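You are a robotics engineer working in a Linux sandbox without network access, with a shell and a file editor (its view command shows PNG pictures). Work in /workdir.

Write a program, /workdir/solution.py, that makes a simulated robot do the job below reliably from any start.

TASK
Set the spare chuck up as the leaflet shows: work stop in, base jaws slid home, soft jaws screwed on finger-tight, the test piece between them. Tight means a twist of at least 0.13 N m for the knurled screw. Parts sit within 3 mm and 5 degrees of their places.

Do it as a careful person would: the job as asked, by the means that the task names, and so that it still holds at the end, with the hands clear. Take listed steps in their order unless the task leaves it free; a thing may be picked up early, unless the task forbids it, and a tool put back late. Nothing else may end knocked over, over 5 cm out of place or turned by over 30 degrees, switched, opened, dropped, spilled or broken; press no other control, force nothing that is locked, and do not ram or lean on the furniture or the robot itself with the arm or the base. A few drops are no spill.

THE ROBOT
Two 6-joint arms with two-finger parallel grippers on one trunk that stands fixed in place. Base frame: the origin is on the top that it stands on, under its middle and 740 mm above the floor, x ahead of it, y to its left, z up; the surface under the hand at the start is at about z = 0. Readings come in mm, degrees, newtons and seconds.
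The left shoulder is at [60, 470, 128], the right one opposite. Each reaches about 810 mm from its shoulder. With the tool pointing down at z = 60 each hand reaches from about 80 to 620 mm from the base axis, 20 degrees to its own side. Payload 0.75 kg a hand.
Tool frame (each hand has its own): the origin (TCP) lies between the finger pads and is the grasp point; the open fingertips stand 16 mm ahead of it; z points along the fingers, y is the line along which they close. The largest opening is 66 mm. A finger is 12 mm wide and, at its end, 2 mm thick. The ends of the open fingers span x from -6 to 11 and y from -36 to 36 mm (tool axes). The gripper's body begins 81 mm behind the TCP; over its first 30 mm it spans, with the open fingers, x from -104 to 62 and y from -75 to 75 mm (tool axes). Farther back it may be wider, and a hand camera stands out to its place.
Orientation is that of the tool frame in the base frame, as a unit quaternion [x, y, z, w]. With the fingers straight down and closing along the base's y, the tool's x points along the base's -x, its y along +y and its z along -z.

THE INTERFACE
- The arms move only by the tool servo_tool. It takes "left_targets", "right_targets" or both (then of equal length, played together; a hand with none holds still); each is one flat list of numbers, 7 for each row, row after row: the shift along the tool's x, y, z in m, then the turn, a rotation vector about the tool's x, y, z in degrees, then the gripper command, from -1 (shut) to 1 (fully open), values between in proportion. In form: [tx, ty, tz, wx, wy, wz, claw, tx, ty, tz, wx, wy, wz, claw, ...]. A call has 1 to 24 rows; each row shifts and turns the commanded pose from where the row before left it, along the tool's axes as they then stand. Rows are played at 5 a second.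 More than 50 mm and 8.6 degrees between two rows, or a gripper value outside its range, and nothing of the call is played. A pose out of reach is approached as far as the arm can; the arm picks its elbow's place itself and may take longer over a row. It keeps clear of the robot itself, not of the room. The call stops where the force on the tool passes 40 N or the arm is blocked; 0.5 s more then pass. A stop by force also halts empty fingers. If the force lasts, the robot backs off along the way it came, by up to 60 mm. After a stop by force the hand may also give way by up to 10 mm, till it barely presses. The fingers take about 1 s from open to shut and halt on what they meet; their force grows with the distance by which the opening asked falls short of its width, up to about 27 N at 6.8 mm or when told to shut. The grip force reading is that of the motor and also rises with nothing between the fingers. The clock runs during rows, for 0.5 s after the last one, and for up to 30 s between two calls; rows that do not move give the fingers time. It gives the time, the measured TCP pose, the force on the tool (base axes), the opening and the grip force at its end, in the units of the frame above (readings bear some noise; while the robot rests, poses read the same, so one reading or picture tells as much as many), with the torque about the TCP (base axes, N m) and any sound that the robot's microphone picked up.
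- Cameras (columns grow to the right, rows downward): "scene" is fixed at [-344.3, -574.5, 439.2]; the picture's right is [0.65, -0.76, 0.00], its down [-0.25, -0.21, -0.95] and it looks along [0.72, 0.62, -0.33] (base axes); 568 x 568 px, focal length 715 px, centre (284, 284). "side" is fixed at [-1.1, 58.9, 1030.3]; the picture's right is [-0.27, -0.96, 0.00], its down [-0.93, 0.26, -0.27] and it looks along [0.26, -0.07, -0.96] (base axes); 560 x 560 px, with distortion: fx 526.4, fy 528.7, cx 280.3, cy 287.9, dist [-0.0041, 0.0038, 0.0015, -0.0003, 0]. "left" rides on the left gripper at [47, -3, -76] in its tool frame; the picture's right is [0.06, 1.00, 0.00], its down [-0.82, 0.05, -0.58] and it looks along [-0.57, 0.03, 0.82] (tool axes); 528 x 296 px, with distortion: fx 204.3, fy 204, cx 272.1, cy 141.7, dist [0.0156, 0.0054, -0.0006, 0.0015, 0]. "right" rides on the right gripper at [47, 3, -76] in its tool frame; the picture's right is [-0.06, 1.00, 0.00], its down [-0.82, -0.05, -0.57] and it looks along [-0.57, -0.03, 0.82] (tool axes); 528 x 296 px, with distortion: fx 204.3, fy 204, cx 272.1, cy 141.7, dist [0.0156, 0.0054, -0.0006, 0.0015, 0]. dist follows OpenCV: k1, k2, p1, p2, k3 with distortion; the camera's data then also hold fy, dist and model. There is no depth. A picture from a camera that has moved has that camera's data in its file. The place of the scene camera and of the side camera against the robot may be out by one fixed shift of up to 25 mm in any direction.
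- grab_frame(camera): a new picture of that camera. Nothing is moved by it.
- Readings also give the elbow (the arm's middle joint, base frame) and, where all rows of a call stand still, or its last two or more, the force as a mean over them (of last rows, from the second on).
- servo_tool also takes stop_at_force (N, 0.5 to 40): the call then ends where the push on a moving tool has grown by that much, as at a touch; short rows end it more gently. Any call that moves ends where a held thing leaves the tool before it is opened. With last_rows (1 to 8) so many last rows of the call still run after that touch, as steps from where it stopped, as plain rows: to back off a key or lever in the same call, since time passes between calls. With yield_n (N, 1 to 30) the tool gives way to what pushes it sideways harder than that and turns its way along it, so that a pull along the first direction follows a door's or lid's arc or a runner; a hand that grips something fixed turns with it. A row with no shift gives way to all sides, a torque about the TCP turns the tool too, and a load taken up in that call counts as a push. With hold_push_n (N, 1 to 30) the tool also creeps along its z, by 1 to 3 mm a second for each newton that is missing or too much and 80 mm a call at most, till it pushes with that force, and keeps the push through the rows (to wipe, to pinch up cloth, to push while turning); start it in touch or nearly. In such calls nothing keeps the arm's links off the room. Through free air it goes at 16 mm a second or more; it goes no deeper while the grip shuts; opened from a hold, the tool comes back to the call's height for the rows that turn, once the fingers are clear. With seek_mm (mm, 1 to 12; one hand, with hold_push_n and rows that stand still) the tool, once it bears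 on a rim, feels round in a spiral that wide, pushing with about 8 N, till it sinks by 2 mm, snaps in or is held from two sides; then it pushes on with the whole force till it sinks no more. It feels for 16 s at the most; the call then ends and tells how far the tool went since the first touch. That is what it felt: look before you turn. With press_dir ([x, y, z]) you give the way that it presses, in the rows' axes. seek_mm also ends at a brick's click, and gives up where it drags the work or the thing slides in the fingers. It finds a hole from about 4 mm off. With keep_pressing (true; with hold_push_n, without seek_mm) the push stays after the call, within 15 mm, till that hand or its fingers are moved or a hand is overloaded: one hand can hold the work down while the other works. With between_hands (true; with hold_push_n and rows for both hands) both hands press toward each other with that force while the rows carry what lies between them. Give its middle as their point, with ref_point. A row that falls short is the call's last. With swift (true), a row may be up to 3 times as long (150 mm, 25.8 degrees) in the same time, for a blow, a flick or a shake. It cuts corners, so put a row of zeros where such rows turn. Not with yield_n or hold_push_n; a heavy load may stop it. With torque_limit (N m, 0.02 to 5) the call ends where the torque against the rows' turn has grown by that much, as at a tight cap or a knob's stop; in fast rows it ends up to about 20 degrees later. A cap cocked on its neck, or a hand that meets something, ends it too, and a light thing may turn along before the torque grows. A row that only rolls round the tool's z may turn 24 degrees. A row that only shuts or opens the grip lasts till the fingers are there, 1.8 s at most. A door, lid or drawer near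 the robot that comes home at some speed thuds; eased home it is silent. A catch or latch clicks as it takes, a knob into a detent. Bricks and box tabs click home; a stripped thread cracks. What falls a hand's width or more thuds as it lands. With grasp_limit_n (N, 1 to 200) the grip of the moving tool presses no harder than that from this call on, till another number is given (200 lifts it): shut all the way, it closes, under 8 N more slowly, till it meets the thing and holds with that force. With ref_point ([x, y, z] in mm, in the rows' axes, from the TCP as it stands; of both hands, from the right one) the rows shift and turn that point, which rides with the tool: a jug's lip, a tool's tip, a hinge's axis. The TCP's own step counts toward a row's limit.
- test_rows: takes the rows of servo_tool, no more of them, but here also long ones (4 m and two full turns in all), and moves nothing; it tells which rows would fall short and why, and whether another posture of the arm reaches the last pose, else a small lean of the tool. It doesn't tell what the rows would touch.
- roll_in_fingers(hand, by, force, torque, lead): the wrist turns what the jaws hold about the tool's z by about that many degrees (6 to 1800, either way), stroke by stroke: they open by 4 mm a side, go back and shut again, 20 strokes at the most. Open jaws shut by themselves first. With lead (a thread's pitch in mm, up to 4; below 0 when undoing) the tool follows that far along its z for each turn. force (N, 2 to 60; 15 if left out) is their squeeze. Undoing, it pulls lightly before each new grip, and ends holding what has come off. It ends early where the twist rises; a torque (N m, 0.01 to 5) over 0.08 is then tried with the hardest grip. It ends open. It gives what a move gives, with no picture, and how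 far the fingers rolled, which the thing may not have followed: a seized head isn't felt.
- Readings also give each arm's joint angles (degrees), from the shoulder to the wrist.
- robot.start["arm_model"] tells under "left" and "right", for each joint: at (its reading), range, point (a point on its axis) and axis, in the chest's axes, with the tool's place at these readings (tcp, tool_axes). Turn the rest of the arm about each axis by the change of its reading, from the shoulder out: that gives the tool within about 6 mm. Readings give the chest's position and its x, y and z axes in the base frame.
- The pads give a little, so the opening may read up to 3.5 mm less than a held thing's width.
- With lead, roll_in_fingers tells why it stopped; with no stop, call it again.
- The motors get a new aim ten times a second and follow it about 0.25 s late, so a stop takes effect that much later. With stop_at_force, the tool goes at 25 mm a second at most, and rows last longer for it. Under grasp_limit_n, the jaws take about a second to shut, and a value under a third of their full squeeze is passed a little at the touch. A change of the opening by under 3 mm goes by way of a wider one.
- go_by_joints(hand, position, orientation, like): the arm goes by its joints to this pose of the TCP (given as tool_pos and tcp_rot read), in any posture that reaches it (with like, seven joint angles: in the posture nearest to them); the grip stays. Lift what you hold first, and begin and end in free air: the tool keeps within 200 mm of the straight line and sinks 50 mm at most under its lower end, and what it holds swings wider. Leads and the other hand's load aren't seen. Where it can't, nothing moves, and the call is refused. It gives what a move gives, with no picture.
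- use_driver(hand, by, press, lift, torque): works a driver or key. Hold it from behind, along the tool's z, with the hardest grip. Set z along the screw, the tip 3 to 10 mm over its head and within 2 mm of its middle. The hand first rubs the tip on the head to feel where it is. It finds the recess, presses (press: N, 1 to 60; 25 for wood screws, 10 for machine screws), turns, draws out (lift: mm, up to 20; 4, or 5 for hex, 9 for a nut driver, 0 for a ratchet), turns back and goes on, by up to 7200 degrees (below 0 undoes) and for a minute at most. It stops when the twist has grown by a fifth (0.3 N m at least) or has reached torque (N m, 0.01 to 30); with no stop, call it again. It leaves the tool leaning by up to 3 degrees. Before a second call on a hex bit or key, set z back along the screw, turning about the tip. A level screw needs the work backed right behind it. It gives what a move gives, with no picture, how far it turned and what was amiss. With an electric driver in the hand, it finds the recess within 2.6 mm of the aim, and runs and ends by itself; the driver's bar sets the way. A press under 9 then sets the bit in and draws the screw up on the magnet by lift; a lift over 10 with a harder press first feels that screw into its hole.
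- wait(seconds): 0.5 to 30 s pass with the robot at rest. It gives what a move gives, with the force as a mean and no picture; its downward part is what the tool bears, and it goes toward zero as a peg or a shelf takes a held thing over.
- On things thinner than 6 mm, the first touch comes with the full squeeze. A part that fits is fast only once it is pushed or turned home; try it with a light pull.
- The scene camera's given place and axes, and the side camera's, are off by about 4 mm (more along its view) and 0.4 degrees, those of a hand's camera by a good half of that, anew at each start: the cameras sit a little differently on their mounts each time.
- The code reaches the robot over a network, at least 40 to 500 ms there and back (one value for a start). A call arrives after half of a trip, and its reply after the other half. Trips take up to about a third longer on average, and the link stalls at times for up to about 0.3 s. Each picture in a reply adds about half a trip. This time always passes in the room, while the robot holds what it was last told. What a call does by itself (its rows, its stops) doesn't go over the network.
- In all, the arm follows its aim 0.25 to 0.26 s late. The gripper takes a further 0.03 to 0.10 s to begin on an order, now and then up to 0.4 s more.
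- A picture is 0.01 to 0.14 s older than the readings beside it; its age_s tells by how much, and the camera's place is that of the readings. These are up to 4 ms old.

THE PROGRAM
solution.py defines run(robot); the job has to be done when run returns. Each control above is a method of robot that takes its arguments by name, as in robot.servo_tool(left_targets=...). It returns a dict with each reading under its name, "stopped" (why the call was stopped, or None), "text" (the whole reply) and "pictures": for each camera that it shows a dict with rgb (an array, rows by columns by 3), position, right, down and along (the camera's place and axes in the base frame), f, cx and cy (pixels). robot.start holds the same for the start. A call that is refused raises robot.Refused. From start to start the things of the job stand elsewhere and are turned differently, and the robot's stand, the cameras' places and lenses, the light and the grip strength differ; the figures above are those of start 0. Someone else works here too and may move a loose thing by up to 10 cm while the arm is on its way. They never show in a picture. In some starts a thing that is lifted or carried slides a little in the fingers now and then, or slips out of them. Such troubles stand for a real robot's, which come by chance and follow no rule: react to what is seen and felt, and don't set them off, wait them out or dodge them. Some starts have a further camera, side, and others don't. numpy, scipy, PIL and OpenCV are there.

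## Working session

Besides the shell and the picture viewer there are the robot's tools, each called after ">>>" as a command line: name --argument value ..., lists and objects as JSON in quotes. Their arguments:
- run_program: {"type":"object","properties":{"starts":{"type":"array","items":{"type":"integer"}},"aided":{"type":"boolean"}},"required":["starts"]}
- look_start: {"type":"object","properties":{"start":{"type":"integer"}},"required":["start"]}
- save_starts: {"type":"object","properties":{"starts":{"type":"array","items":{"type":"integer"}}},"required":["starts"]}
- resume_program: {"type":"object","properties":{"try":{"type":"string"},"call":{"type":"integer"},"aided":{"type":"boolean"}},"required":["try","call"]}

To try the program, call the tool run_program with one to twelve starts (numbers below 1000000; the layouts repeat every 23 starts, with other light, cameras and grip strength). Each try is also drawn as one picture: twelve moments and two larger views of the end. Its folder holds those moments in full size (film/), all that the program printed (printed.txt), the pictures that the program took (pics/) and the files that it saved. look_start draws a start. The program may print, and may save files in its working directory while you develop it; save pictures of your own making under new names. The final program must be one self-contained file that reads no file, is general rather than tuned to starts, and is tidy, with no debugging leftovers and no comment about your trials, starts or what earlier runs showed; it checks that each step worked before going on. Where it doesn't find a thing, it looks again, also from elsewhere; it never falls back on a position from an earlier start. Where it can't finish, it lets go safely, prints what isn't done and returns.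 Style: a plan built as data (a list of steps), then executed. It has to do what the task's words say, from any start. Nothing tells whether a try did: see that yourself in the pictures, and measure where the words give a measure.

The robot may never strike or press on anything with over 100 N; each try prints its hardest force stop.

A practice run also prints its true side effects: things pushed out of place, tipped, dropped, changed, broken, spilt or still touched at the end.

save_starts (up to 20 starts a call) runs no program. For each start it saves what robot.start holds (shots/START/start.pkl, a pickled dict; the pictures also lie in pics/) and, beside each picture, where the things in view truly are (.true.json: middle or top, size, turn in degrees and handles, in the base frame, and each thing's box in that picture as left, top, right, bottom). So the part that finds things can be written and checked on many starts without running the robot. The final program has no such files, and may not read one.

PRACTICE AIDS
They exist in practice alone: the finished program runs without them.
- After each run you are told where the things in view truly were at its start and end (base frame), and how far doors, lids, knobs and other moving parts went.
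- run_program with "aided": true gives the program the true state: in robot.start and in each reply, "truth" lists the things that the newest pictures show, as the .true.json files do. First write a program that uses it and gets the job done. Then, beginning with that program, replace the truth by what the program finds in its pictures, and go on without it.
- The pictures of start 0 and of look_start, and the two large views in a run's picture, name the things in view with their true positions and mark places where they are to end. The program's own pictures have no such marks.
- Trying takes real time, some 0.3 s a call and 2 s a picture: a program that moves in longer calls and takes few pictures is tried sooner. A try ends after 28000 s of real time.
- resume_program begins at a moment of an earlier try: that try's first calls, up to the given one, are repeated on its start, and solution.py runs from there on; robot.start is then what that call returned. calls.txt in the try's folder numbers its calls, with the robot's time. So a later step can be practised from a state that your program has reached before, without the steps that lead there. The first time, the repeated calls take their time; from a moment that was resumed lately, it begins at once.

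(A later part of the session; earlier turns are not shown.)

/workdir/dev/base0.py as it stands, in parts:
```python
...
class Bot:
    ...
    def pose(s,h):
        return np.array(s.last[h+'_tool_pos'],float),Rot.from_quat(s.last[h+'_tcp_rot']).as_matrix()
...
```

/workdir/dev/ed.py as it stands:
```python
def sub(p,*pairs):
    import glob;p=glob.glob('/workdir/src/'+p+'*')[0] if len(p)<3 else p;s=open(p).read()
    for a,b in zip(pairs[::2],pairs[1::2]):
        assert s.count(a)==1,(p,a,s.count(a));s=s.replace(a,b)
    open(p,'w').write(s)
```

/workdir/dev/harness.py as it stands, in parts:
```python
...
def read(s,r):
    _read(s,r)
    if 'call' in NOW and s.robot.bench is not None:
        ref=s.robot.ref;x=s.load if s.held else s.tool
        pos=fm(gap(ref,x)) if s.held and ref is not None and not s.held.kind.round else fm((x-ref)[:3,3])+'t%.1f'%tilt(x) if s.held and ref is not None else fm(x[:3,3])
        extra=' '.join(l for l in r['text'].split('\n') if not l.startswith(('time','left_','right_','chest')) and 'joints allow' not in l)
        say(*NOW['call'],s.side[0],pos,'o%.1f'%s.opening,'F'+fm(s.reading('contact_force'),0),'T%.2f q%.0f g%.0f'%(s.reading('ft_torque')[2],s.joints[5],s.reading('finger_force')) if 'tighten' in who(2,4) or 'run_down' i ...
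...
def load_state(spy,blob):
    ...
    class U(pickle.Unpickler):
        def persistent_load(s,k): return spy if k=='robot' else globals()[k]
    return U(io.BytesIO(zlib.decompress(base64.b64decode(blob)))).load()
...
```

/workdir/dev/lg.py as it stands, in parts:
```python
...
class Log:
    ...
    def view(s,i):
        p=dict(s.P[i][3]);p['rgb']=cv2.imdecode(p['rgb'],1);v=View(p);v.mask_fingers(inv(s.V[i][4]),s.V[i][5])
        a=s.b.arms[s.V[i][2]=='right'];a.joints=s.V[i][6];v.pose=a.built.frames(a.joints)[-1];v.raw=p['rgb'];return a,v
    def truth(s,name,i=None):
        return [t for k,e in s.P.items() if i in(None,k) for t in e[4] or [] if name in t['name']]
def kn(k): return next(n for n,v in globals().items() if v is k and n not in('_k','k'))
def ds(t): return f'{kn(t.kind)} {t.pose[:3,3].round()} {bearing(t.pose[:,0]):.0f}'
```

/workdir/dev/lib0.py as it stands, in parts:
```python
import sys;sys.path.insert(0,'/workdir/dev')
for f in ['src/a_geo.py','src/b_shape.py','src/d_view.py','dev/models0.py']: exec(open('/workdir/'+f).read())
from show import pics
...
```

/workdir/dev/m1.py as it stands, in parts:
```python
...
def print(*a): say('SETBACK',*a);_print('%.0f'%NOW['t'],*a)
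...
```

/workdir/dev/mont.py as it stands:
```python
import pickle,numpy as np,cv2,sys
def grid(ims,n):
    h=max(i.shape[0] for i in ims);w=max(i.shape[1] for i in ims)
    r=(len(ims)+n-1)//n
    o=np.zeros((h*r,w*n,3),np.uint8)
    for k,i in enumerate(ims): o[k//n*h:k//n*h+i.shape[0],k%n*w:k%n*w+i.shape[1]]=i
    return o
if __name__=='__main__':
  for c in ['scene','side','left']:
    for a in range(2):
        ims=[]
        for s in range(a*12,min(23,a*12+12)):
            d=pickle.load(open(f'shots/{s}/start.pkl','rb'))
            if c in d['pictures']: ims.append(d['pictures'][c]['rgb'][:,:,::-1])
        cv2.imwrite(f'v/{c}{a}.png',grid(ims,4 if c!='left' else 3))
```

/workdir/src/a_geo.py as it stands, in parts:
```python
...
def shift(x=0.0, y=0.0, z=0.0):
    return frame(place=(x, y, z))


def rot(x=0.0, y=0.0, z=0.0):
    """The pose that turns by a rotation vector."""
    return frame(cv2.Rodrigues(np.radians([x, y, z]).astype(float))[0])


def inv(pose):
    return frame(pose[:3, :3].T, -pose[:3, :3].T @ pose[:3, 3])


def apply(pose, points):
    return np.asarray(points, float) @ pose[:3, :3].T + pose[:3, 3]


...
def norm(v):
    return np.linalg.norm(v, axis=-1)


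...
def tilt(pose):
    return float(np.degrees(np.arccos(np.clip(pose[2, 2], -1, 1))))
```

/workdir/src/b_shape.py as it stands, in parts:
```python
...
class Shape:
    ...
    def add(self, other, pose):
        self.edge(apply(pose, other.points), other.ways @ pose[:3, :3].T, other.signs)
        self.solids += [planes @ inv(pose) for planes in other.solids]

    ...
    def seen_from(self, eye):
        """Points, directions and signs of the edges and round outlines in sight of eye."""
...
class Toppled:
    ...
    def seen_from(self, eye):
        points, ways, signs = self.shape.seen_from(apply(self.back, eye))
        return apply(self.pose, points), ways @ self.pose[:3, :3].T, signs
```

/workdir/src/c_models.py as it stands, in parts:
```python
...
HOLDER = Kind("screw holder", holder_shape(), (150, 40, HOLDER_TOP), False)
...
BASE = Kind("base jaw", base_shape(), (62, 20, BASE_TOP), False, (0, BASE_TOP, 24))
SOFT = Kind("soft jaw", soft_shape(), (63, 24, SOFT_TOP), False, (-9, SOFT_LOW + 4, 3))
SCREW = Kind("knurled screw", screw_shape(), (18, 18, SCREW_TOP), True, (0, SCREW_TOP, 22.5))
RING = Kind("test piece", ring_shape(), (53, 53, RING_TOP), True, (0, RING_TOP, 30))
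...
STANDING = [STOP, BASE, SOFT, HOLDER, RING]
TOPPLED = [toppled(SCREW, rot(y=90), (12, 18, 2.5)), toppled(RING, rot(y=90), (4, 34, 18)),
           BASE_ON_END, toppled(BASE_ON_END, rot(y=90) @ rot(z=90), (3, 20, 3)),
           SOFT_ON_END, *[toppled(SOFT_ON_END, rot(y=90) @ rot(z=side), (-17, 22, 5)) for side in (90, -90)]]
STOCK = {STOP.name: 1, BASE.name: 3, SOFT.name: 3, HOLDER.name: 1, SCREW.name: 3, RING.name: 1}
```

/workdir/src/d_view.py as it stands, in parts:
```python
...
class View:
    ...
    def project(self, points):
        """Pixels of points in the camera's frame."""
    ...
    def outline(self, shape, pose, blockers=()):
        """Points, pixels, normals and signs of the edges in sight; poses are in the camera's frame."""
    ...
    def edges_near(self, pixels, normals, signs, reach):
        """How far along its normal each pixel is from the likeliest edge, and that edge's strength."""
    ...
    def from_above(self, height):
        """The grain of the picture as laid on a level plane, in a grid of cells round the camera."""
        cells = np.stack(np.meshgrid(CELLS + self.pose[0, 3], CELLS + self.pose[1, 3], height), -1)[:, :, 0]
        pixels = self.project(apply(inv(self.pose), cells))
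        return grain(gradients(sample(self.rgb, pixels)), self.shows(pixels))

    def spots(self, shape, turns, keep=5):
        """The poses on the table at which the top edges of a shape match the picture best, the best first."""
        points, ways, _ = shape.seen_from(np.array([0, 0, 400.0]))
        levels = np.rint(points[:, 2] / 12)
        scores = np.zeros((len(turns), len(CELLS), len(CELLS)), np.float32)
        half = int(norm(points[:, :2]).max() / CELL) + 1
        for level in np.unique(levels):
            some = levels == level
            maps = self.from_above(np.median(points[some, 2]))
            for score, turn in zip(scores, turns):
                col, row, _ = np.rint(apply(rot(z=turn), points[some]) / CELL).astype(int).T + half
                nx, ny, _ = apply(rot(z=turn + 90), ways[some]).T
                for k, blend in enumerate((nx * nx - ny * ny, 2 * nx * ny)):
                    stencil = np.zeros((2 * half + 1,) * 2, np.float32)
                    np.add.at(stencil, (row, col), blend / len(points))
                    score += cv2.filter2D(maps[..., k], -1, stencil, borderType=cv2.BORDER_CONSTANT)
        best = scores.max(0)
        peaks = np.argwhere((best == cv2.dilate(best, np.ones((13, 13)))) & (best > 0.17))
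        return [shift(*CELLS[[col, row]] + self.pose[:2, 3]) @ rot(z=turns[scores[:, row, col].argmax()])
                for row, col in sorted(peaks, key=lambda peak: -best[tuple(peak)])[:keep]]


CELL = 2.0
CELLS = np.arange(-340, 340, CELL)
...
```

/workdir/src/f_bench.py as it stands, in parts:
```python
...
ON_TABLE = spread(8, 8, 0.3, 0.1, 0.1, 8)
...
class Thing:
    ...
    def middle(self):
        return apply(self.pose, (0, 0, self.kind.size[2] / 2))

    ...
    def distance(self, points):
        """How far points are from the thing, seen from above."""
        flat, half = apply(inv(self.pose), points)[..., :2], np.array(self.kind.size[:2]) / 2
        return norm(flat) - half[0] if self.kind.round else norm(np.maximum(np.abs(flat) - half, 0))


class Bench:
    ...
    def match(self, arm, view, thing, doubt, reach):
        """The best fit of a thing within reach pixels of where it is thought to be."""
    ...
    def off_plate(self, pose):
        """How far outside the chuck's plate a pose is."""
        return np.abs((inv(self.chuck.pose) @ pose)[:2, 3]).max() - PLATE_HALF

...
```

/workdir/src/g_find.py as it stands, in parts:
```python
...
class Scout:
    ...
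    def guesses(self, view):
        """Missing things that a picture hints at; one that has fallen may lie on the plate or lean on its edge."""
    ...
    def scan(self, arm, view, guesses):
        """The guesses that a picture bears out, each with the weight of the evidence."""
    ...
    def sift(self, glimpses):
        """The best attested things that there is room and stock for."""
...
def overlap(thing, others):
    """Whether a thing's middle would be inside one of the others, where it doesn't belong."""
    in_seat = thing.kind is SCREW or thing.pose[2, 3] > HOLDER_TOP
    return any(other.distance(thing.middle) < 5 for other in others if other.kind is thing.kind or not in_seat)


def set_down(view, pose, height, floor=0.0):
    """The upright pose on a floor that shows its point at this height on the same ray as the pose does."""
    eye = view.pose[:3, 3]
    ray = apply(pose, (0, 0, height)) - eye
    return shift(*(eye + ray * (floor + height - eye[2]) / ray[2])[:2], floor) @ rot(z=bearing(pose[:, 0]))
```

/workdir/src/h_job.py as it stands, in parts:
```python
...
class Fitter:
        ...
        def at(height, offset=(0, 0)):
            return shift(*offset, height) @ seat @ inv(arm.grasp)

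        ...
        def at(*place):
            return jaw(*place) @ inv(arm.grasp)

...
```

```bash
cd /workdir && cat > dev/s5.py <<'E'
exec(open('/workdir/dev/lg.py').read())
def job(run):
    L=Log(run,1);b=L.b;S=L.job.scout;S.lost=None;o=[]
    tr=open(L.dir+'/trace.txt').read().split('\n');l=[x for x in tr if 'SURVEY' in x][0].split();a,z=int(l[3]),int(l[4])
    T=[t for i in range(a,z+1) for t in L.truth('screw holder',i)][-1]
    for i in range(a,z+1):
        arm,v=L.view(i)
        for sp in v.spots(HOLDER.shape,range(0,180,6)):
            th=Thing(HOLDER,set_down(v,sp,24));
            if overlap(th,b.things): continue
            f=b.match(arm,v,th,ON_TABLE,0);whole=len(HOLDER.shape.seen_from(inv(f.pose)[:3,3])[0])
            p=set_down(v,v.pose@f.pose,24);e=norm((apply(L.off,T['centre'])-p[:3,3])[:2])
            if min(f.share,f.hits/(0.9*whole+1))>0.42: o.append('%d:e%.0f %.2f/%.2f/%.2f'%(i,e,f.share,f.hits/(0.9*whole+1),f.weakest))
    return run+' '+'; '.join(o)
if __name__=='__main__':
    from multiprocessing import Pool
    print('\n'.join(Pool(2).map(job,sys.argv[1:])))
E
time python3 dev/s5.py 020s1 020s11 020s13 020s2 020s20 020s22 020s3 020s6 020s8 020s9; python3 dev/ov.py 020s9 1.5 2 6r 7r 8r 9r
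```

```text
020s1 6:e369 0.50/0.48/0.36; 7:e307 0.47/0.46/0.38; 8:e331 0.45/0.43/0.28; 9:e421 0.51/0.56/0.19; 9:e202 0.43/0.45/0.09; 10:e294 0.77/0.70/0.48; 10:e300 0.75/0.63/0.34; 10:e151 0.60/0.61/0.15; 10:e161 0.63/0.60/0.13; 10:e36 0.78/0.69/0.33; 11:e1 0.94/1.04/0.78; 11:e33 0.74/0.72/0.38; 12:e128 0.53/0.48/0.42; 13:e15 0.86/0.63/0.79; 13:e1 0.99/0.63/0.87; 14:e2 0.78/0.86/0.28; 14:e33 0.80/0.72/0.22; 14:e40 0.56/0.61/0.12; 14:e210 0.67/0.62/0.25; 14:e183 0.62/0.57/0.29; 15:e2 0.91/1.00/0.80; 15:e32 0.57/0.63/0.18; 15:e118 0.42/0.44/0.38; 15:e46 0.55/0.61/0.26; 16:e3 0.89/0.98/0.74; 16:e271 0.53/0.59/0.02; 16:e255 0.45/0.50/0.04; 16:e335 0.46/0.48/0.01
020s11 11:e313 0.53/0.49/0.47; 11:e409 0.80/0.44/0.11; 12:e254 0.47/0.45/0.42; 13:e218 0.52/0.50/0.28; 13:e201 0.52/0.49/0.27; 14:e161 0.59/0.45/0.46; 15:e0 0.95/0.78/0.85; 15:e33 0.81/0.66/0.16; 20:e370 0.50/0.48/0.43; 22:e363 0.50/0.43/0.26; 23:e224 0.79/0.67/0.48; 23:e208 0.75/0.62/0.27; 25:e1 0.90/0.69/0.83; 25:e302 0.49/0.45/0.30
020s13 6:e422 0.42/0.47/0.22; 6:e416 0.43/0.47/0.17; 7:e408 0.43/0.47/0.16; 7:e414 0.45/0.50/0.24; 9:e387 0.50/0.55/0.18; 10:e329 0.47/0.42/0.43; 11:e20 0.69/0.77/0.42; 11:e2 0.94/1.04/0.82
020s2 6:e399 0.43/0.48/0.22; 6:e411 0.46/0.51/0.33; 6:e375 0.56/0.59/0.32; 7:e413 0.48/0.53/0.32; 7:e403 0.45/0.50/0.22; 7:e366 0.47/0.52/0.25; 7:e377 0.45/0.50/0.18; 9:e350 0.76/0.70/0.37; 9:e362 0.72/0.67/0.39; 10:e2 0.87/0.75/0.67; 11:e161 0.81/0.58/0.36; 13:e17 0.78/0.66/0.43; 13:e214 0.44/0.46/0.29; 13:e191 0.43/0.45/0.26; 13:e11 0.87/0.65/0.21; 14:e1 0.84/0.43/0.57; 17:e412 0.48/0.54/0.44; 18:e415 0.45/0.46/0.26; 18:e373 0.43/0.43/0.36; 20:e365 0.49/0.43/0.43; 21:e351 0.75/0.63/0.31; 23:e47 0.61/0.46/0.00; 23:e1 0.86/0.61/0.79
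020s20 9:e295 0.55/0.61/0.10; 10:e387 0.46/0.44/0.40; 11:e296 0.44/0.46/0.03; 11:e358 0.45/0.50/0.21; 12:e398 0.58/0.62/0.15; 12:e346 0.55/0.56/0.12; 12:e319 0.56/0.58/0.30; 13:e351 0.56/0.62/0.12; 13:e370 0.52/0.57/0.02; 14:e200 0.56/0.62/0.39; 14:e285 0.56/0.62/0.06; 15:e1 0.92/0.84/0.85; 15:e199 0.59/0.61/0.04; 15:e192 0.45/0.50/0.40
020s22 10:e362 0.76/0.69/0.45; 10:e355 0.72/0.61/0.25; 11:e21 0.72/0.64/0.28; 11:e2 0.92/0.88/0.75; 12:e204 0.52/0.48/0.40; 12:e191 0.51/0.44/0.26; 14:e19 0.86/0.62/0.27; 14:e11 0.85/0.59/0.00; 14:e148 0.45/0.43/0.31; 14:e33 0.81/0.59/0.33; 15:e188 0.51/0.57/0.29; 15:e173 0.46/0.46/0.14; 16:e199 0.55/0.57/0.16; 16:e192 0.49/0.55/0.22; 16:e215 0.50/0.47/0.11; 17:e792 0.67/0.46/0.55; 21:e368 0.61/0.55/0.37; 23:e155 0.55/0.49/0.23; 24:e1 0.86/0.55/0.79; 25:e1 0.89/0.67/0.79
020s3 6:e429 0.42/0.47/0.37; 6:e748 0.43/0.45/0.14; 7:e379 0.45/0.45/0.33; 7:e388 0.43/0.44/0.33; 8:e382 0.47/0.51/0.32; 8:e390 0.47/0.51/0.31; 10:e367 0.80/0.73/0.42; 10:e376 0.77/0.71/0.45; 12:e206 0.46/0.43/0.37; 13:e214 0.43/0.42/0.24; 13:e194 0.56/0.51/0.40; 14:e1 0.94/0.59/0.54; 14:e215 0.46/0.45/0.31; 14:e38 0.68/0.51/0.07; 14:e142 0.49/0.48/0.36; 15:e187 0.43/0.48/0.18
020s6 8:e471 0.45/0.50/0.15; 9:e361 0.51/0.47/0.44; 10:e22 0.69/0.77/0.46; 10:e1 0.88/0.97/0.74; 10:e56 0.51/0.56/0.24; 11:e1 0.89/0.98/0.74; 11:e41 0.54/0.60/0.08; 12:e233 0.57/0.50/0.44; 12:e204 0.55/0.44/0.35; 13:e167 0.52/0.57/0.15; 13:e141 0.53/0.56/0.30; 13:e0 0.60/0.43/0.53; 13:e246 0.43/0.44/0.09; 14:e0 0.59/0.65/0.55; 14:e32 0.50/0.52/0.15
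020s8 6:e400 0.45/0.44/0.22; 6:e418 0.42/0.47/0.30; 12:e234 0.68/0.59/0.53; 12:e221 0.62/0.48/0.16; 14:e226 0.45/0.47/0.36; 14:e2 0.93/0.68/0.54; 14:e34 0.80/0.62/0.14; 14:e33 0.77/0.54/0.34; 15:e222 0.43/0.47/0.35; 16:e199 0.65/0.54/0.27; 17:e423 0.46/0.49/0.26; 21:e387 0.64/0.53/0.24; 24:e2 0.90/0.66/0.85; 24:e34 0.77/0.43/0.21
020s9 6:e788 0.47/0.46/0.21; 8:e388 0.43/0.47/0.27; 8:e420 0.44/0.49/0.15; 11:e366 0.46/0.43/0.38; 13:e217 0.50/0.43/0.37; 13:e202 0.46/0.42/0.40; 14:e197 0.50/0.46/0.39; 14:e205 0.43/0.48/0.34; 15:e0 0.99/0.70/0.87; 15:e193 0.43/0.46/0.20; 15:e166 0.43/0.43/0.26; 15:e41 0.66/0.62/0.17; 16:e1 0.86/0.95/0.54; 16:e40 0.56/0.62/0.14; 16:e187 0.50/0.48/0.42
real	0m32.778s
user	0m48.712s
sys	0m0.737s
```

View /workdir/v/a.png

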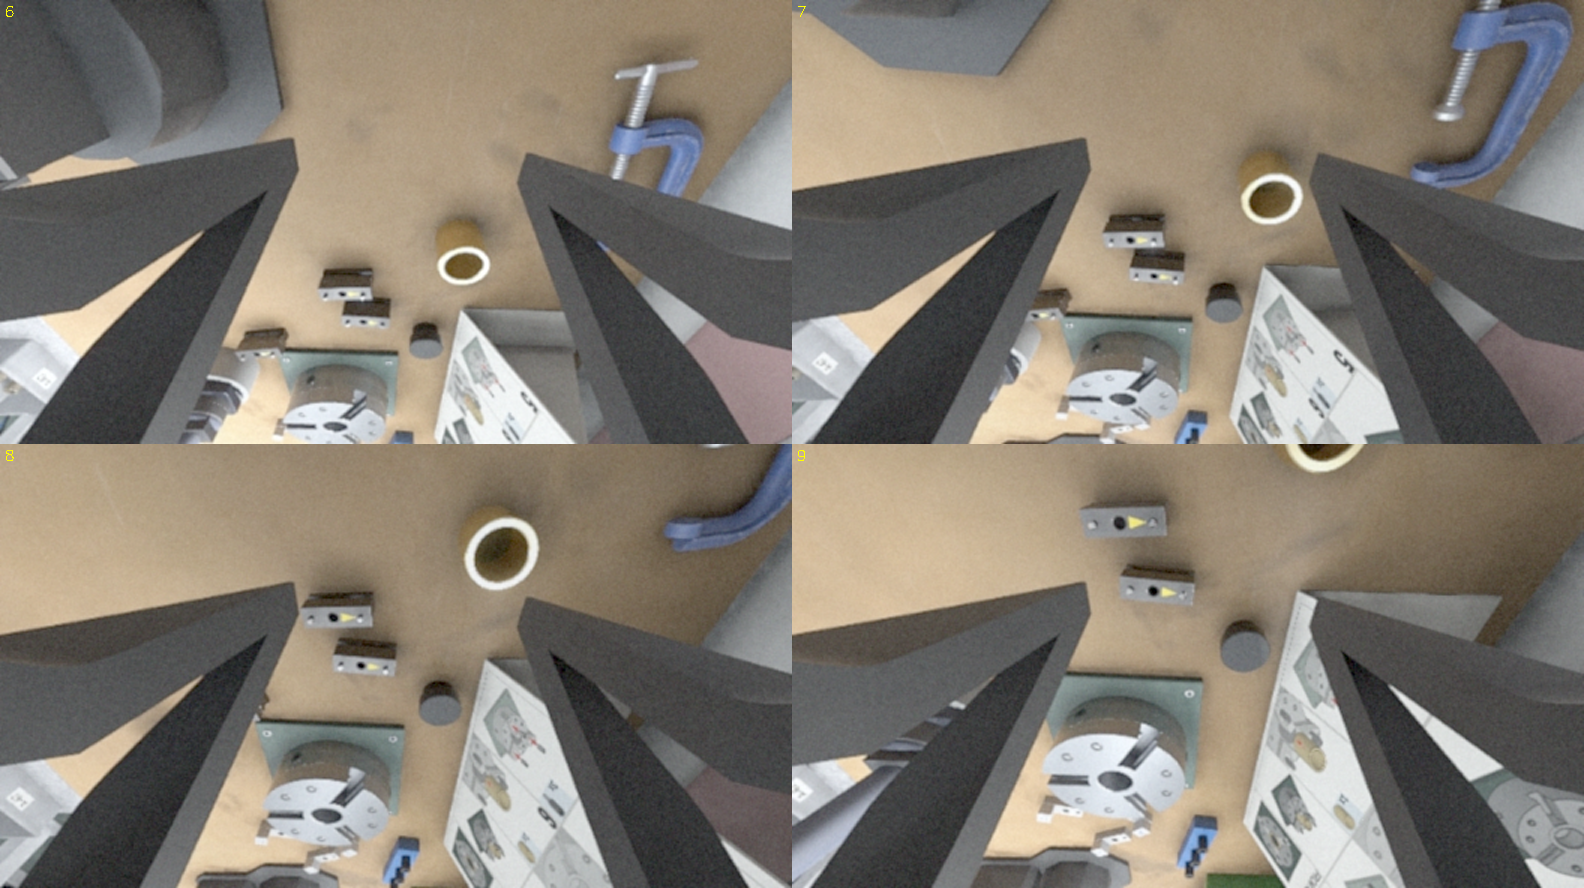

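```bash
cd /workdir && python3 - <<'E'
exec(open('dev/ed.py').read())
sub('g','''    return any(other.distance(thing.middle) < 5 for other in others if other.kind is thing.kind or not in_seat)
''','''    return any(other.distance(thing.middle) < 5 for other in others
               if other.kind is thing.kind or not (in_seat or other.kind is SCREW))
''')
E
cat > dev/s6.py <<'E'
# offline replay of re-survey on run 021 close pictures: each toppled part in turn is the only one missing
exec(open('/workdir/dev/lg.py').read())
NAMES=[BASE,BASE,SOFT,SOFT,SCREW,SCREW,RING]
def job(a):
    run,first,k=a
    L=Log(run,'T');b=L.b;S=L.job.scout;S.kinds=STANDING+TOPPLED;S.lost=None;G=[];t0=time.time()
    for t in b.things: t.doubt=ON_TABLE
    nm=NAMES[k].name;global missing
    missing=lambda things:[nm]
    for i in range(first+3*k,first+3*k+3):
        arm,v=L.view(i);G+=S.scan(arm,v,S.guesses(v))
    F=S.sift(G)
    T={tuple(np.round(t['centre'])):t for i in range(first,first+21) if i in L.P for t in L.truth(nm,i)}
    ev=lambda t:sum(w for w,x in G if x.kind is t.kind and norm(x.middle-t.middle)<8)
    o=[f'{ds(t)} t{tilt(t.pose):.0f} {ev(t):.2f} e'+'%.0f'%min(norm(apply(L.off,c)-t.middle) for c in T) for t in F]
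    rest=sorted({(round(ev(x),2),kn(x.kind),tuple((x.middle[:2]/10).round())) for w,x in G if all(x.kind is not t.kind or norm(x.middle-t.middle)>8 for t in F)},reverse=True)[:4]
    return f'{run} {k} {nm} {time.time()-t0:.0f}s '+'; '.join(o)+' | '+' '.join('%s %.2f@%d,%d'%(b_,a_,*c_) for a_,b_,c_ in rest)
if __name__=='__main__':
    from multiprocessing import Pool
    print('\n'.join(Pool(2).map(job,[(r,f,k) for r,f in (('021s4',46),('021s8',56)) for k in range(7)])))
E
time python3 dev/s6.py; python3 - <<'E'
exec(open('/workdir/dev/lg.py').read())
for r,f in (('021s4',46),('021s8',56)):
    L=Log(r,'T');print(r,[ds(t) for t in L.b.things])
    T={(t['name'],tuple(np.round(t['centre']))):t for i in range(f,f+21) if i in L.P for t in L.truth('',i) if t['name'] in STOCK}
    for t in T.values(): print('  ',t['name'],apply(L.off,t['centre']).round(),t['foot_top_z'],t['yaw'])
E
```

```text
multiprocessing.pool.RemoteTraceback: 
"""
Traceback (most recent call last):
  File "/workdir/dev/s6.py", line 6, in job
    L=Log(run,'T');b=L.b;S=L.job.scout;S.kinds=STANDING+TOPPLED;S.lost=None;G=[];t0=time.time()
  File "<string>", line 11, in __init__
  File "<string>", line 7, in persistent_load
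KeyError: 'TOPPLED7'
"""

The above exception was the direct cause of the following exception:

Traceback (most recent call last):
  File "/workdir/dev/s6.py", line 20, in <module>
    print('\n'.join(Pool(2).map(job,[(r,f,k) for r,f in (('021s4',46),('021s8',56)) for k in range(7)])))
                    ~~~~~~~~~~~^^^^^^^^^^^^^^^^^^^^^^^^^^^^^^^^^^^^^^^^^^^^^^^^^^^^^^^^^^^^^^^^^^^^^^^^
KeyError: 'TOPPLED7'

real	0m0.753s
user	0m0.528s
sys	0m0.195s
Traceback (most recent call last):
  File "<stdin>", line 3, in <module>
  File "<string>", line 11, in __init__
  File "<string>", line 7, in persistent_load
KeyError: 'TOPPLED7'
```

```bash
cd /workdir && sed -i "s/else globals()\[k\]/else globals().get(k)/" dev/lg.py dev/harness.py && time python3 dev/s6.py; python3 - <<'E'
exec(open('/workdir/dev/lg.py').read())
for r,f in (('021s4',46),('021s8',56)):
    L=Log(r,'T');print(r,[ds(t) for t in L.b.things])
    T={(t['name'],tuple(np.round(t['centre']))):t for i in range(f,f+21) if i in L.P for t in L.truth('',i) if t['name'] in STOCK}
    for t in T.values(): print('  ',t['name'],apply(L.off,t['centre']).round(),t['foot_top_z'],t['yaw'])
E
```

```text
021s4 0 base jaw 18s TOPPLED3 [336. 179.   0.] 90 t0 0.42 e4 | BASE 0.08@33,18
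021s4 1 base jaw 18s TOPPLED3 [334. 179.   0.] 90 t0 0.68 e3; BASE_ON_END [193. 250.   0.] -149 t0 0.21 e2 | 
021s4 2 soft jaw 29s SOFT [ 240. -161.    0.] 31 t0 1.12 e1 | TOPPLED5 0.03@39,-23 TOPPLED5 0.02@38,-10
021s4 3 soft jaw 28s SOFT_ON_END [ 187. -247.    0.] -0 t0 1.12 e1; SOFT [ 240. -160.    0.] 32 t0 0.78 e2 | TOPPLED5 0.06@38,-24 SOFT_ON_END 0.03@17,-26
021s4 4 knurled screw 4s TOPPLED0 [ 385. -147.    0.] 27 t0 0.37 e1 | TOPPLED0 0.05@42,-25
021s4 5 knurled screw 4s  | TOPPLED0 0.09@25,-31 TOPPLED0 0.09@25,-32 TOPPLED0 0.02@25,-10
021s4 6 test piece 7s TOPPLED1 [370. 254.   0.] -59 t0 0.61 e3 | 
021s8 0 base jaw 17s  | TOPPLED3 0.01@28,19
021s8 1 base jaw 17s  | BASE 0.08@29,27 BASE 0.03@26,18 BASE_ON_END 0.02@28,29
021s8 2 soft jaw 29s SOFT [255. -81.   0.] 61 t0 1.65 e1; SOFT_ON_END [ 264. -163.    0.] 1 t0 0.67 e1 | TOPPLED5 0.30@25,-7 SOFT_ON_END 0.25@24,-9 TOPPLED6 0.11@28,-1 SOFT_ON_END 0.08@25,-7
021s8 3 soft jaw 28s SOFT_ON_END [ 264. -163.    0.] 0 t0 1.11 e1; SOFT [255. -81.   0.] 61 t0 0.81 e1 | TOPPLED6 0.15@28,-1 TOPPLED6 0.01@35,-9 SOFT_ON_END 0.01@25,-17
021s8 4 knurled screw 4s TOPPLED0 [ 392. -215.    0.] 1 t0 0.51 e1; TOPPLED0 [ 345. -277.    0.] -8 t0 0.28 e1 | 
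021s8 5 knurled screw 4s TOPPLED0 [ 346. -277.    0.] -7 t0 0.39 e1; TOPPLED0 [ 436. -254.    0.] -78 t0 0.34 e24; TOPPLED0 [ 392. -215.    0.] 3 t0 0.30 e1 | TOPPLED0 0.06@27,-16 TOPPLED0 0.00@27,-11
021s8 6 test piece 7s TOPPLED1 [434. 360.   0.] -31 t0 0.21 e8 | 
021s4 ['MAST [-6.  6.  0.] 0', 'CHUCK [329.   3.   0.] -0', 'LEAFLET [605.  -4.   1.] -3', 'STOP [446. 187.   0.] 0', 'BASE [337. 317.   0.] -82', 'SOFT [ 300. -287.    0.] 27']
   work stop [446. 186.  17.] [0.0, 34.0] -104.0
   base jaw [332. 180.  10.] [0.0, 20.0] -90.0
   soft jaw [ 240. -162.   15.] [0.0, 30.0] 32.0
   base jaw [191. 249.  31.] [0.0, 62.0] 27.0
   soft jaw [ 187. -247.   31.] [0.0, 63.0] 0.0
   base jaw [338. 315.  21.] [0.0, 41.0] -82.0
   soft jaw [ 299. -287.   15.] [0.0, 30.0] 29.0
   test piece [372. 252.  27.] [-2.0, 56.0] -59.0
   knurled screw [ 385. -148.    9.] [-3.0, 21.0] 119.0
   knurled screw [ 249. -313.    9.] [-3.0, 22.0] 119.0
   knurled screw [ 405. -239.   25.] [5.0, 46.0] -117.0
   screw holder [ 428. -194.   12.] [0.0, 24.0] -117.0
021s8 ['MAST [ 9. -8.  0.] 0', 'CHUCK [344.  93.   0.] 1', 'LEAFLET [605.  72.   1.] 4', 'SOFT [362. -74.   0.] -33', 'STOP [449. 280.   0.] -6', 'BASE [248. 422.   0.] 172']
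   work stop [450. 279.  17.] [0.0, 34.0] -98.0
   base jaw [282. 264.  10.] [0.0, 20.0] 90.0
   soft jaw [255. -82.  15.] [0.0, 30.0] 60.0
   base jaw [317. 299.  34.] [0.0, 68.0] 27.0
   soft jaw [362. -74.  15.] [0.0, 30.0] -34.0
   base jaw [248. 421.  21.] [0.0, 41.0] 172.0
   soft jaw [ 265. -164.   31.] [0.0, 63.0] 0.0
   test piece [440. 355.  27.] [-8.0, 63.0] -31.0
   knurled screw [ 346. -278.    9.] [-3.0, 21.0] -97.0
   knurled screw [ 391. -217.    9.] [-1.0, 19.0] -85.0
   knurled screw [ 451. -247.   25.] [5.0, 46.0] -82.0
   screw holder [ 444. -198.   12.] [0.0, 24.0] -82.0
real	1m51.146s
user	3m31.616s
sys	0m0.436s
```

```bash
cd /workdir && python3 dev/ov.py 021s8 2.5 3 56:170,60,370,220r 57:170,60,370,220r 58:170,60,370,220r 59:170,60,370,220r 60:170,60,370,220r 61:170,60,370,220r
```

```text
(no output)
```

View /workdir/v/a.png

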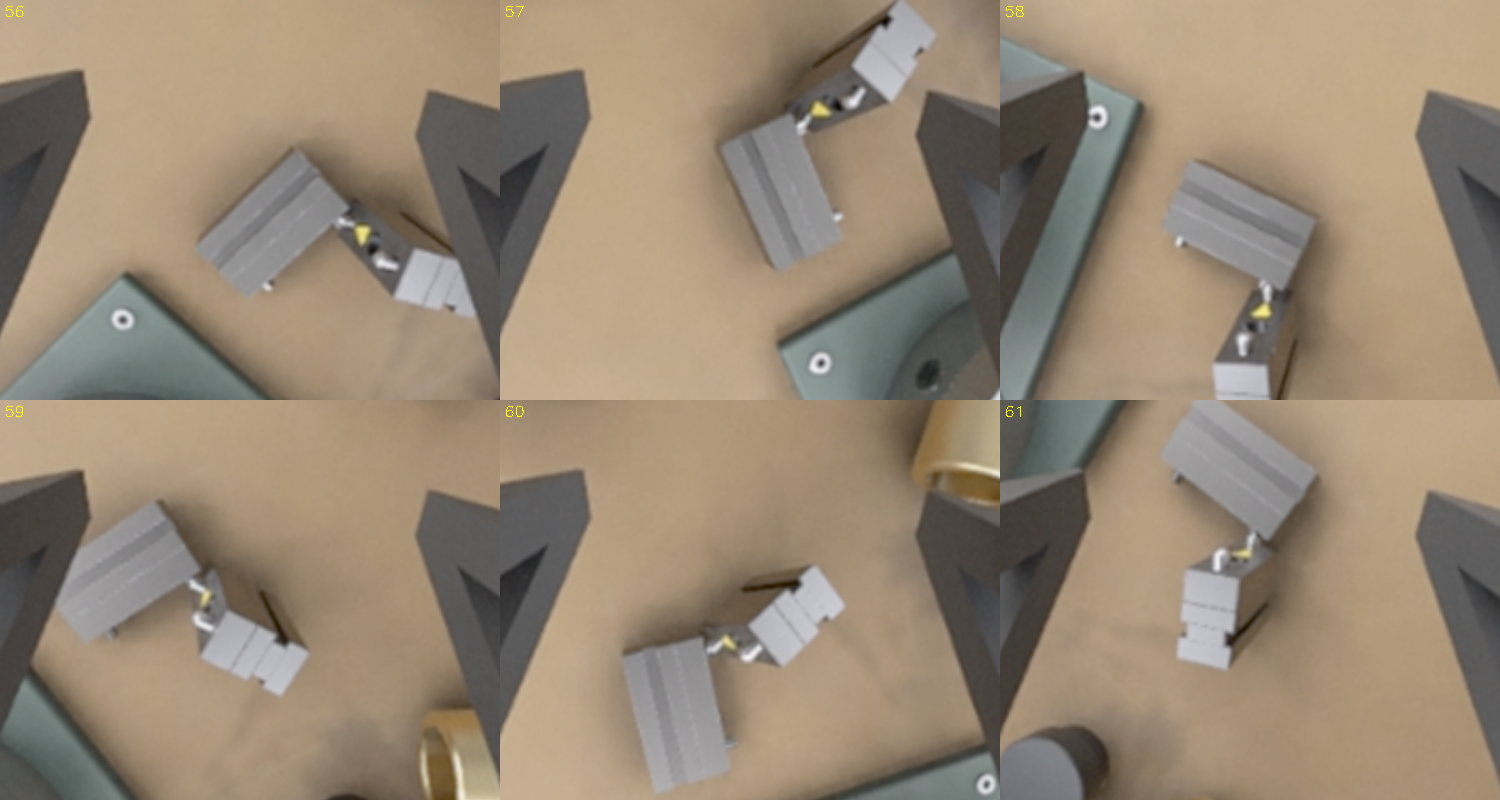

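```bash
cd /workdir && cat > dev/s7.py <<'E'
exec(open('/workdir/dev/lg.py').read())
run,st,kind=sys.argv[1],sys.argv[2],globals()[sys.argv[3]];L=Log(run,st);b=L.b;ims=[];near=np.array(eval(sys.argv[4]))
for i in map(int,sys.argv[5:]):
    arm,v=L.view(i);best=None
    for n,sp in enumerate(v.spots(kind.shape,range(0,360,6))):
        th=Thing(kind,set_down(v,sp,kind.size[2]))
        if norm(th.middle[:2]-near)>35: continue
        f=b.match(arm,v,th,ON_TABLE,0);whole=len(kind.shape.seen_from(inv(f.pose)[:3,3])[0]);g=ds(th);th.pose=v.pose@f.pose
        print(i,n,g,'->',ds(th),'%.2f/%.2f/%.2f'%(f.share,f.hits/(0.9*whole+1),f.weakest))
        if best is None or f.share>best.share: best=f
    c=v.project(apply(inv(v.pose),(*near,15))).astype(int);c=np.clip(c,(45,45),(528-45,296-45));im=cv2.resize(v.raw[c[1]-45:c[1]+45,c[0]-45:c[0]+45],None,fx=5,fy=5,interpolation=cv2.INTER_CUBIC)[...,::-1].copy()
    if best:
        pts,px,nr,sg=v.outline(kind.shape,best.pose);off,stn=v.edges_near(px,nr,sg,1.5)
        for p,o,s in zip(px,off,stn): cv2.circle(im,tuple(np.rint((p-c+45+.5)*5-.5).astype(int)),1,(0,255,0) if s>0 and abs(o)<.7 else (0,0,255),-1)
    ims.append(im)
cv2.imwrite('/workdir/v/a.png',np.hstack(ims))
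E
python3 dev/s7.py 021s8 T TOPPLED3 282,264 56 57 58
```

```text
(no output)
```

View /workdir/v/a.png

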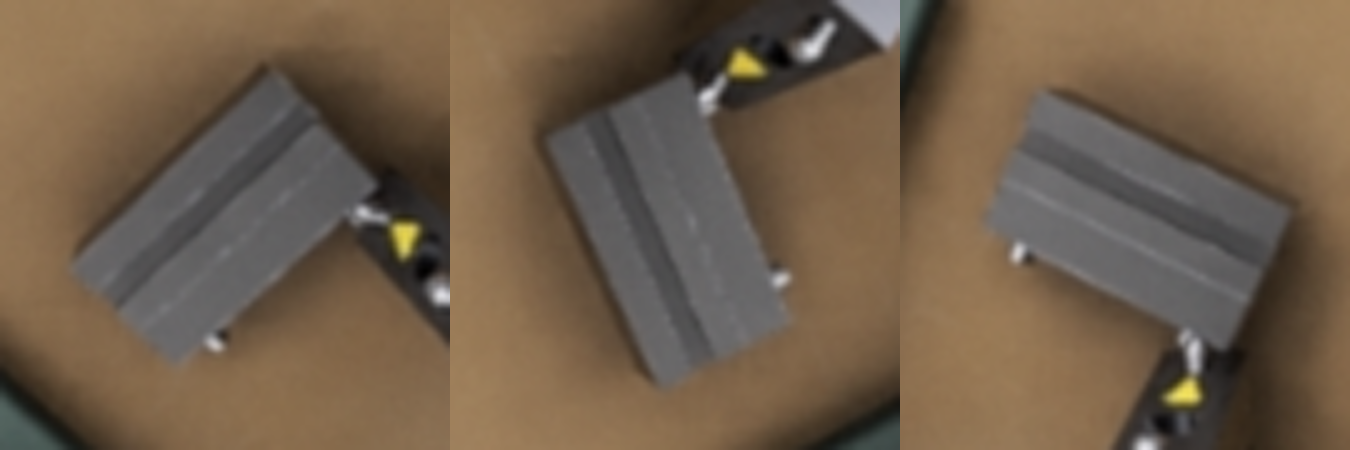

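```bash
cd /workdir && python3 - <<'E'
exec(open('/workdir/dev/lg.py').read())
import inspect
L=Log('021s8','T');b=L.b;kind=TOPPLED3
src=open('src/d_view.py').read()
src=src.replace("best > 0.17","best > 0.1").replace("        return [shift(*CELLS[[col","        print([round(float(best[tuple(p)]),2) for p in sorted(peaks, key=lambda peak: -best[tuple(peak)])[:keep]])\n        return [shift(*CELLS[[col")
exec(src)
for i in (56,57,58):
    arm,v=L.view(i)
    print([(tuple(sp[:2,3].round().astype(int).tolist()),int(b.off_plate(sp)),int(overlap(Thing(kind,sp),b.things))) for sp in v.spots(kind.shape,range(0,360,6),16)])
E
```

```text
[0.44, 0.43, 0.42, 0.4, 0.37, 0.36, 0.36, 0.36, 0.35, 0.34, 0.3, 0.29, 0.29, 0.28, 0.28, 0.27]
[((282, 199), 6, 0), ((310, 199), 6, 0), ((288, 217), 24, 0), ((396, 199), 5, 0), ((474, 221), 30, 0), ((388, 217), 23, 0), ((306, 29), -36, 1), ((252, 165), -8, 0), ((278, 265), 72, 0), ((262, 265), 72, 0), ((250, 405), 212, 0), ((300, 301), 108, 0), ((300, 97), -55, 1), ((342, 127), -66, 1), ((358, 133), -60, 1), ((292, 317), 124, 0)]
[0.43, 0.42, 0.41, 0.4, 0.38, 0.37, 0.37, 0.35, 0.34, 0.33, 0.32, 0.3, 0.3, 0.29, 0.29, 0.28]
[((280, 199), 6, 0), ((310, 199), 6, 0), ((280, 217), 24, 0), ((474, 223), 31, 0), ((150, 393), 201, 0), ((536, 281), 93, 1), ((278, 265), 72, 0), ((252, 167), -8, 0), ((262, 265), 72, 0), ((250, 129), -6, 0), ((520, 231), 77, 1), ((246, 397), 204, 0), ((300, 301), 108, 0), ((302, 101), -57, 1), ((534, 175), 90, 1), ((326, 321), 127, 0)]
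[0.44, 0.43, 0.42, 0.41, 0.4, 0.39, 0.38, 0.38, 0.37, 0.37, 0.35, 0.32, 0.29, 0.27, 0.26, 0.24]
[((281, 197), 4, 0), ((281, 215), 22, 0), ((309, 199), 6, 0), ((475, 221), 31, 0), ((395, 199), 5, 0), ((279, 263), 70, 0), ((389, 217), 23, 0), ((253, 33), -8, 0), ((149, 393), 201, 0), ((263, 265), 72, 0), ((307, 27), -34, 1), ((299, 299), 106, 0), ((289, 317), 124, 0), ((325, 305), 112, 0), ((249, 169), -5, 0), ((441, 265), 71, 1)]
```

```bash
cd /workdir && python3 - <<'E'
exec(open('dev/ed.py').read())
sub('d','''        levels = np.rint(points[:, 2] / 12)
        scores = np.zeros((len(turns), len(CELLS), len(CELLS)), np.float32)
        half = int(norm(points[:, :2]).max() / CELL) + 1
        for level in np.unique(levels):
            some = levels == level
            maps = self.from_above(np.median(points[some, 2]))
            for score, turn in zip(scores, turns):
                col, row, _ = np.rint(apply(rot(z=turn), points[some]) / CELL).astype(int).T + half
                nx, ny, _ = apply(rot(z=turn + 90), ways[some]).T
                for k, blend in enumerate((nx * nx - ny * ny, 2 * nx * ny)):
                    stencil = np.zeros((2 * half + 1,) * 2, np.float32)
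                    np.add.at(stencil, (row, col), blend / len(points))
                    score += cv2.filter2D(maps[..., k], -1, stencil, borderType=cv2.BORDER_CONSTANT)
        best = scores.max(0)
''','''        levels, across = np.rint(points[:, 2] / 12), np.abs(ways[:, 1]) > 0.7
        scores = np.zeros((2, len(turns), len(CELLS), len(CELLS)), np.float32)
        half = int(norm(points[:, :2]).max() / CELL) + 1
        for level in np.unique(levels):
            maps = cv2.split(self.from_above(np.median(points[levels == level, 2])))
            for family, (number, turn) in product((0, 1), enumerate(turns)):
                some = (levels == level) & (across == family)
                col, row, _ = np.rint(apply(rot(z=turn), points[some]) / CELL).astype(int).T + half
                nx, ny, _ = apply(rot(z=turn + 90), ways[some]).T
                for layer, blend in zip(maps, (nx * nx - ny * ny, 2 * nx * ny)):
                    stencil = np.zeros((2 * half + 1,) * 2, np.float32)
                    np.add.at(stencil, (row, col), blend / (across == family).sum())
                    scores[family, number] += cv2.filter2D(layer, -1, stencil, borderType=cv2.BORDER_CONSTANT)
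        scores = np.sqrt(np.maximum(scores, 0).prod(0))
        best = scores.max(0)
''',"keep=5):","keep=6):","best > 0.17","best > 0.14")
E
python3 - <<'E'
exec(open('/workdir/dev/lg.py').read())
L=Log('021s8','T');b=L.b;kind=TOPPLED3
src=open('/workdir/src/d_view.py').read()
src=src.replace("        return [shift(*CELLS[[col","        print([round(float(best[tuple(p)]),2) for p in sorted(peaks, key=lambda peak: -best[tuple(peak)])[:keep]])\n        return [shift(*CELLS[[col")
exec(src)
for i in (56,57,58):
    arm,v=L.view(i);t=time.time()
    print([(tuple(sp[:2,3].round().astype(int).tolist()),int(b.off_plate(sp)),int(overlap(Thing(kind,sp),b.things))) for sp in v.spots(kind.shape,range(0,360,6),10)],time.time()-t)
E
cd /workdir; python3 dev/s7.py 021s8 T TOPPLED3 282,264 56 57 58
```

```text
[0.31, 0.29, 0.25, 0.22, 0.19, 0.18, 0.18, 0.18, 0.18, 0.18]
[((278, 265), 72, 0), ((308, 41), -48, 1), ((274, 195), 2, 0), ((310, 251), 58, 0), ((254, 179), -10, 0), ((400, 197), 3, 0), ((446, 251), 56, 1), ((296, 69), -51, 1), ((288, 293), 100, 0), ((280, 43), -35, 1)] 2.449479341506958
[0.34, 0.25, 0.25, 0.24, 0.22, 0.21, 0.19, 0.19, 0.19, 0.19]
[((278, 265), 72, 0), ((274, 195), 2, 0), ((308, 45), -52, 1), ((534, 217), 91, 1), ((518, 269), 75, 1), ((538, 189), 94, 1), ((498, 247), 55, 1), ((310, 251), 58, 0), ((492, 231), 49, 1), ((256, 179), -12, 0)] 2.399996519088745
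[0.36, 0.28, 0.26, 0.24, 0.23, 0.22, 0.2, 0.2, 0.2, 0.19]
[((279, 263), 70, 0), ((305, 41), -48, 1), ((275, 195), 2, 0), ((309, 7), -14, 0), ((293, -19), 11, 0), ((309, 249), 56, 0), ((255, -23), 15, 0), ((251, 181), -7, 0), ((289, 61), -44, 1), ((423, 295), 101, 0)] 2.395869493484497
56 0 TOPPLED3 [278. 265.   0.] -90 -> TOPPLED3 [278. 264.   1.] -90 0.75/0.83/0.63
56 3 TOPPLED3 [310. 251.   0.] -96 -> TOPPLED3 [308. 252.  -0.] -97 0.19/0.21/0.16
57 0 TOPPLED3 [278. 265.   0.] -90 -> TOPPLED3 [279. 265.   1.] -90 0.77/0.85/0.69
58 0 TOPPLED3 [279. 263.   0.] -90 -> TOPPLED3 [278. 264.   1.] -90 0.72/0.80/0.67
58 5 TOPPLED3 [309. 249.   0.] -96 -> TOPPLED3 [308. 251.  -0.] -95 0.20/0.22/0.16
```

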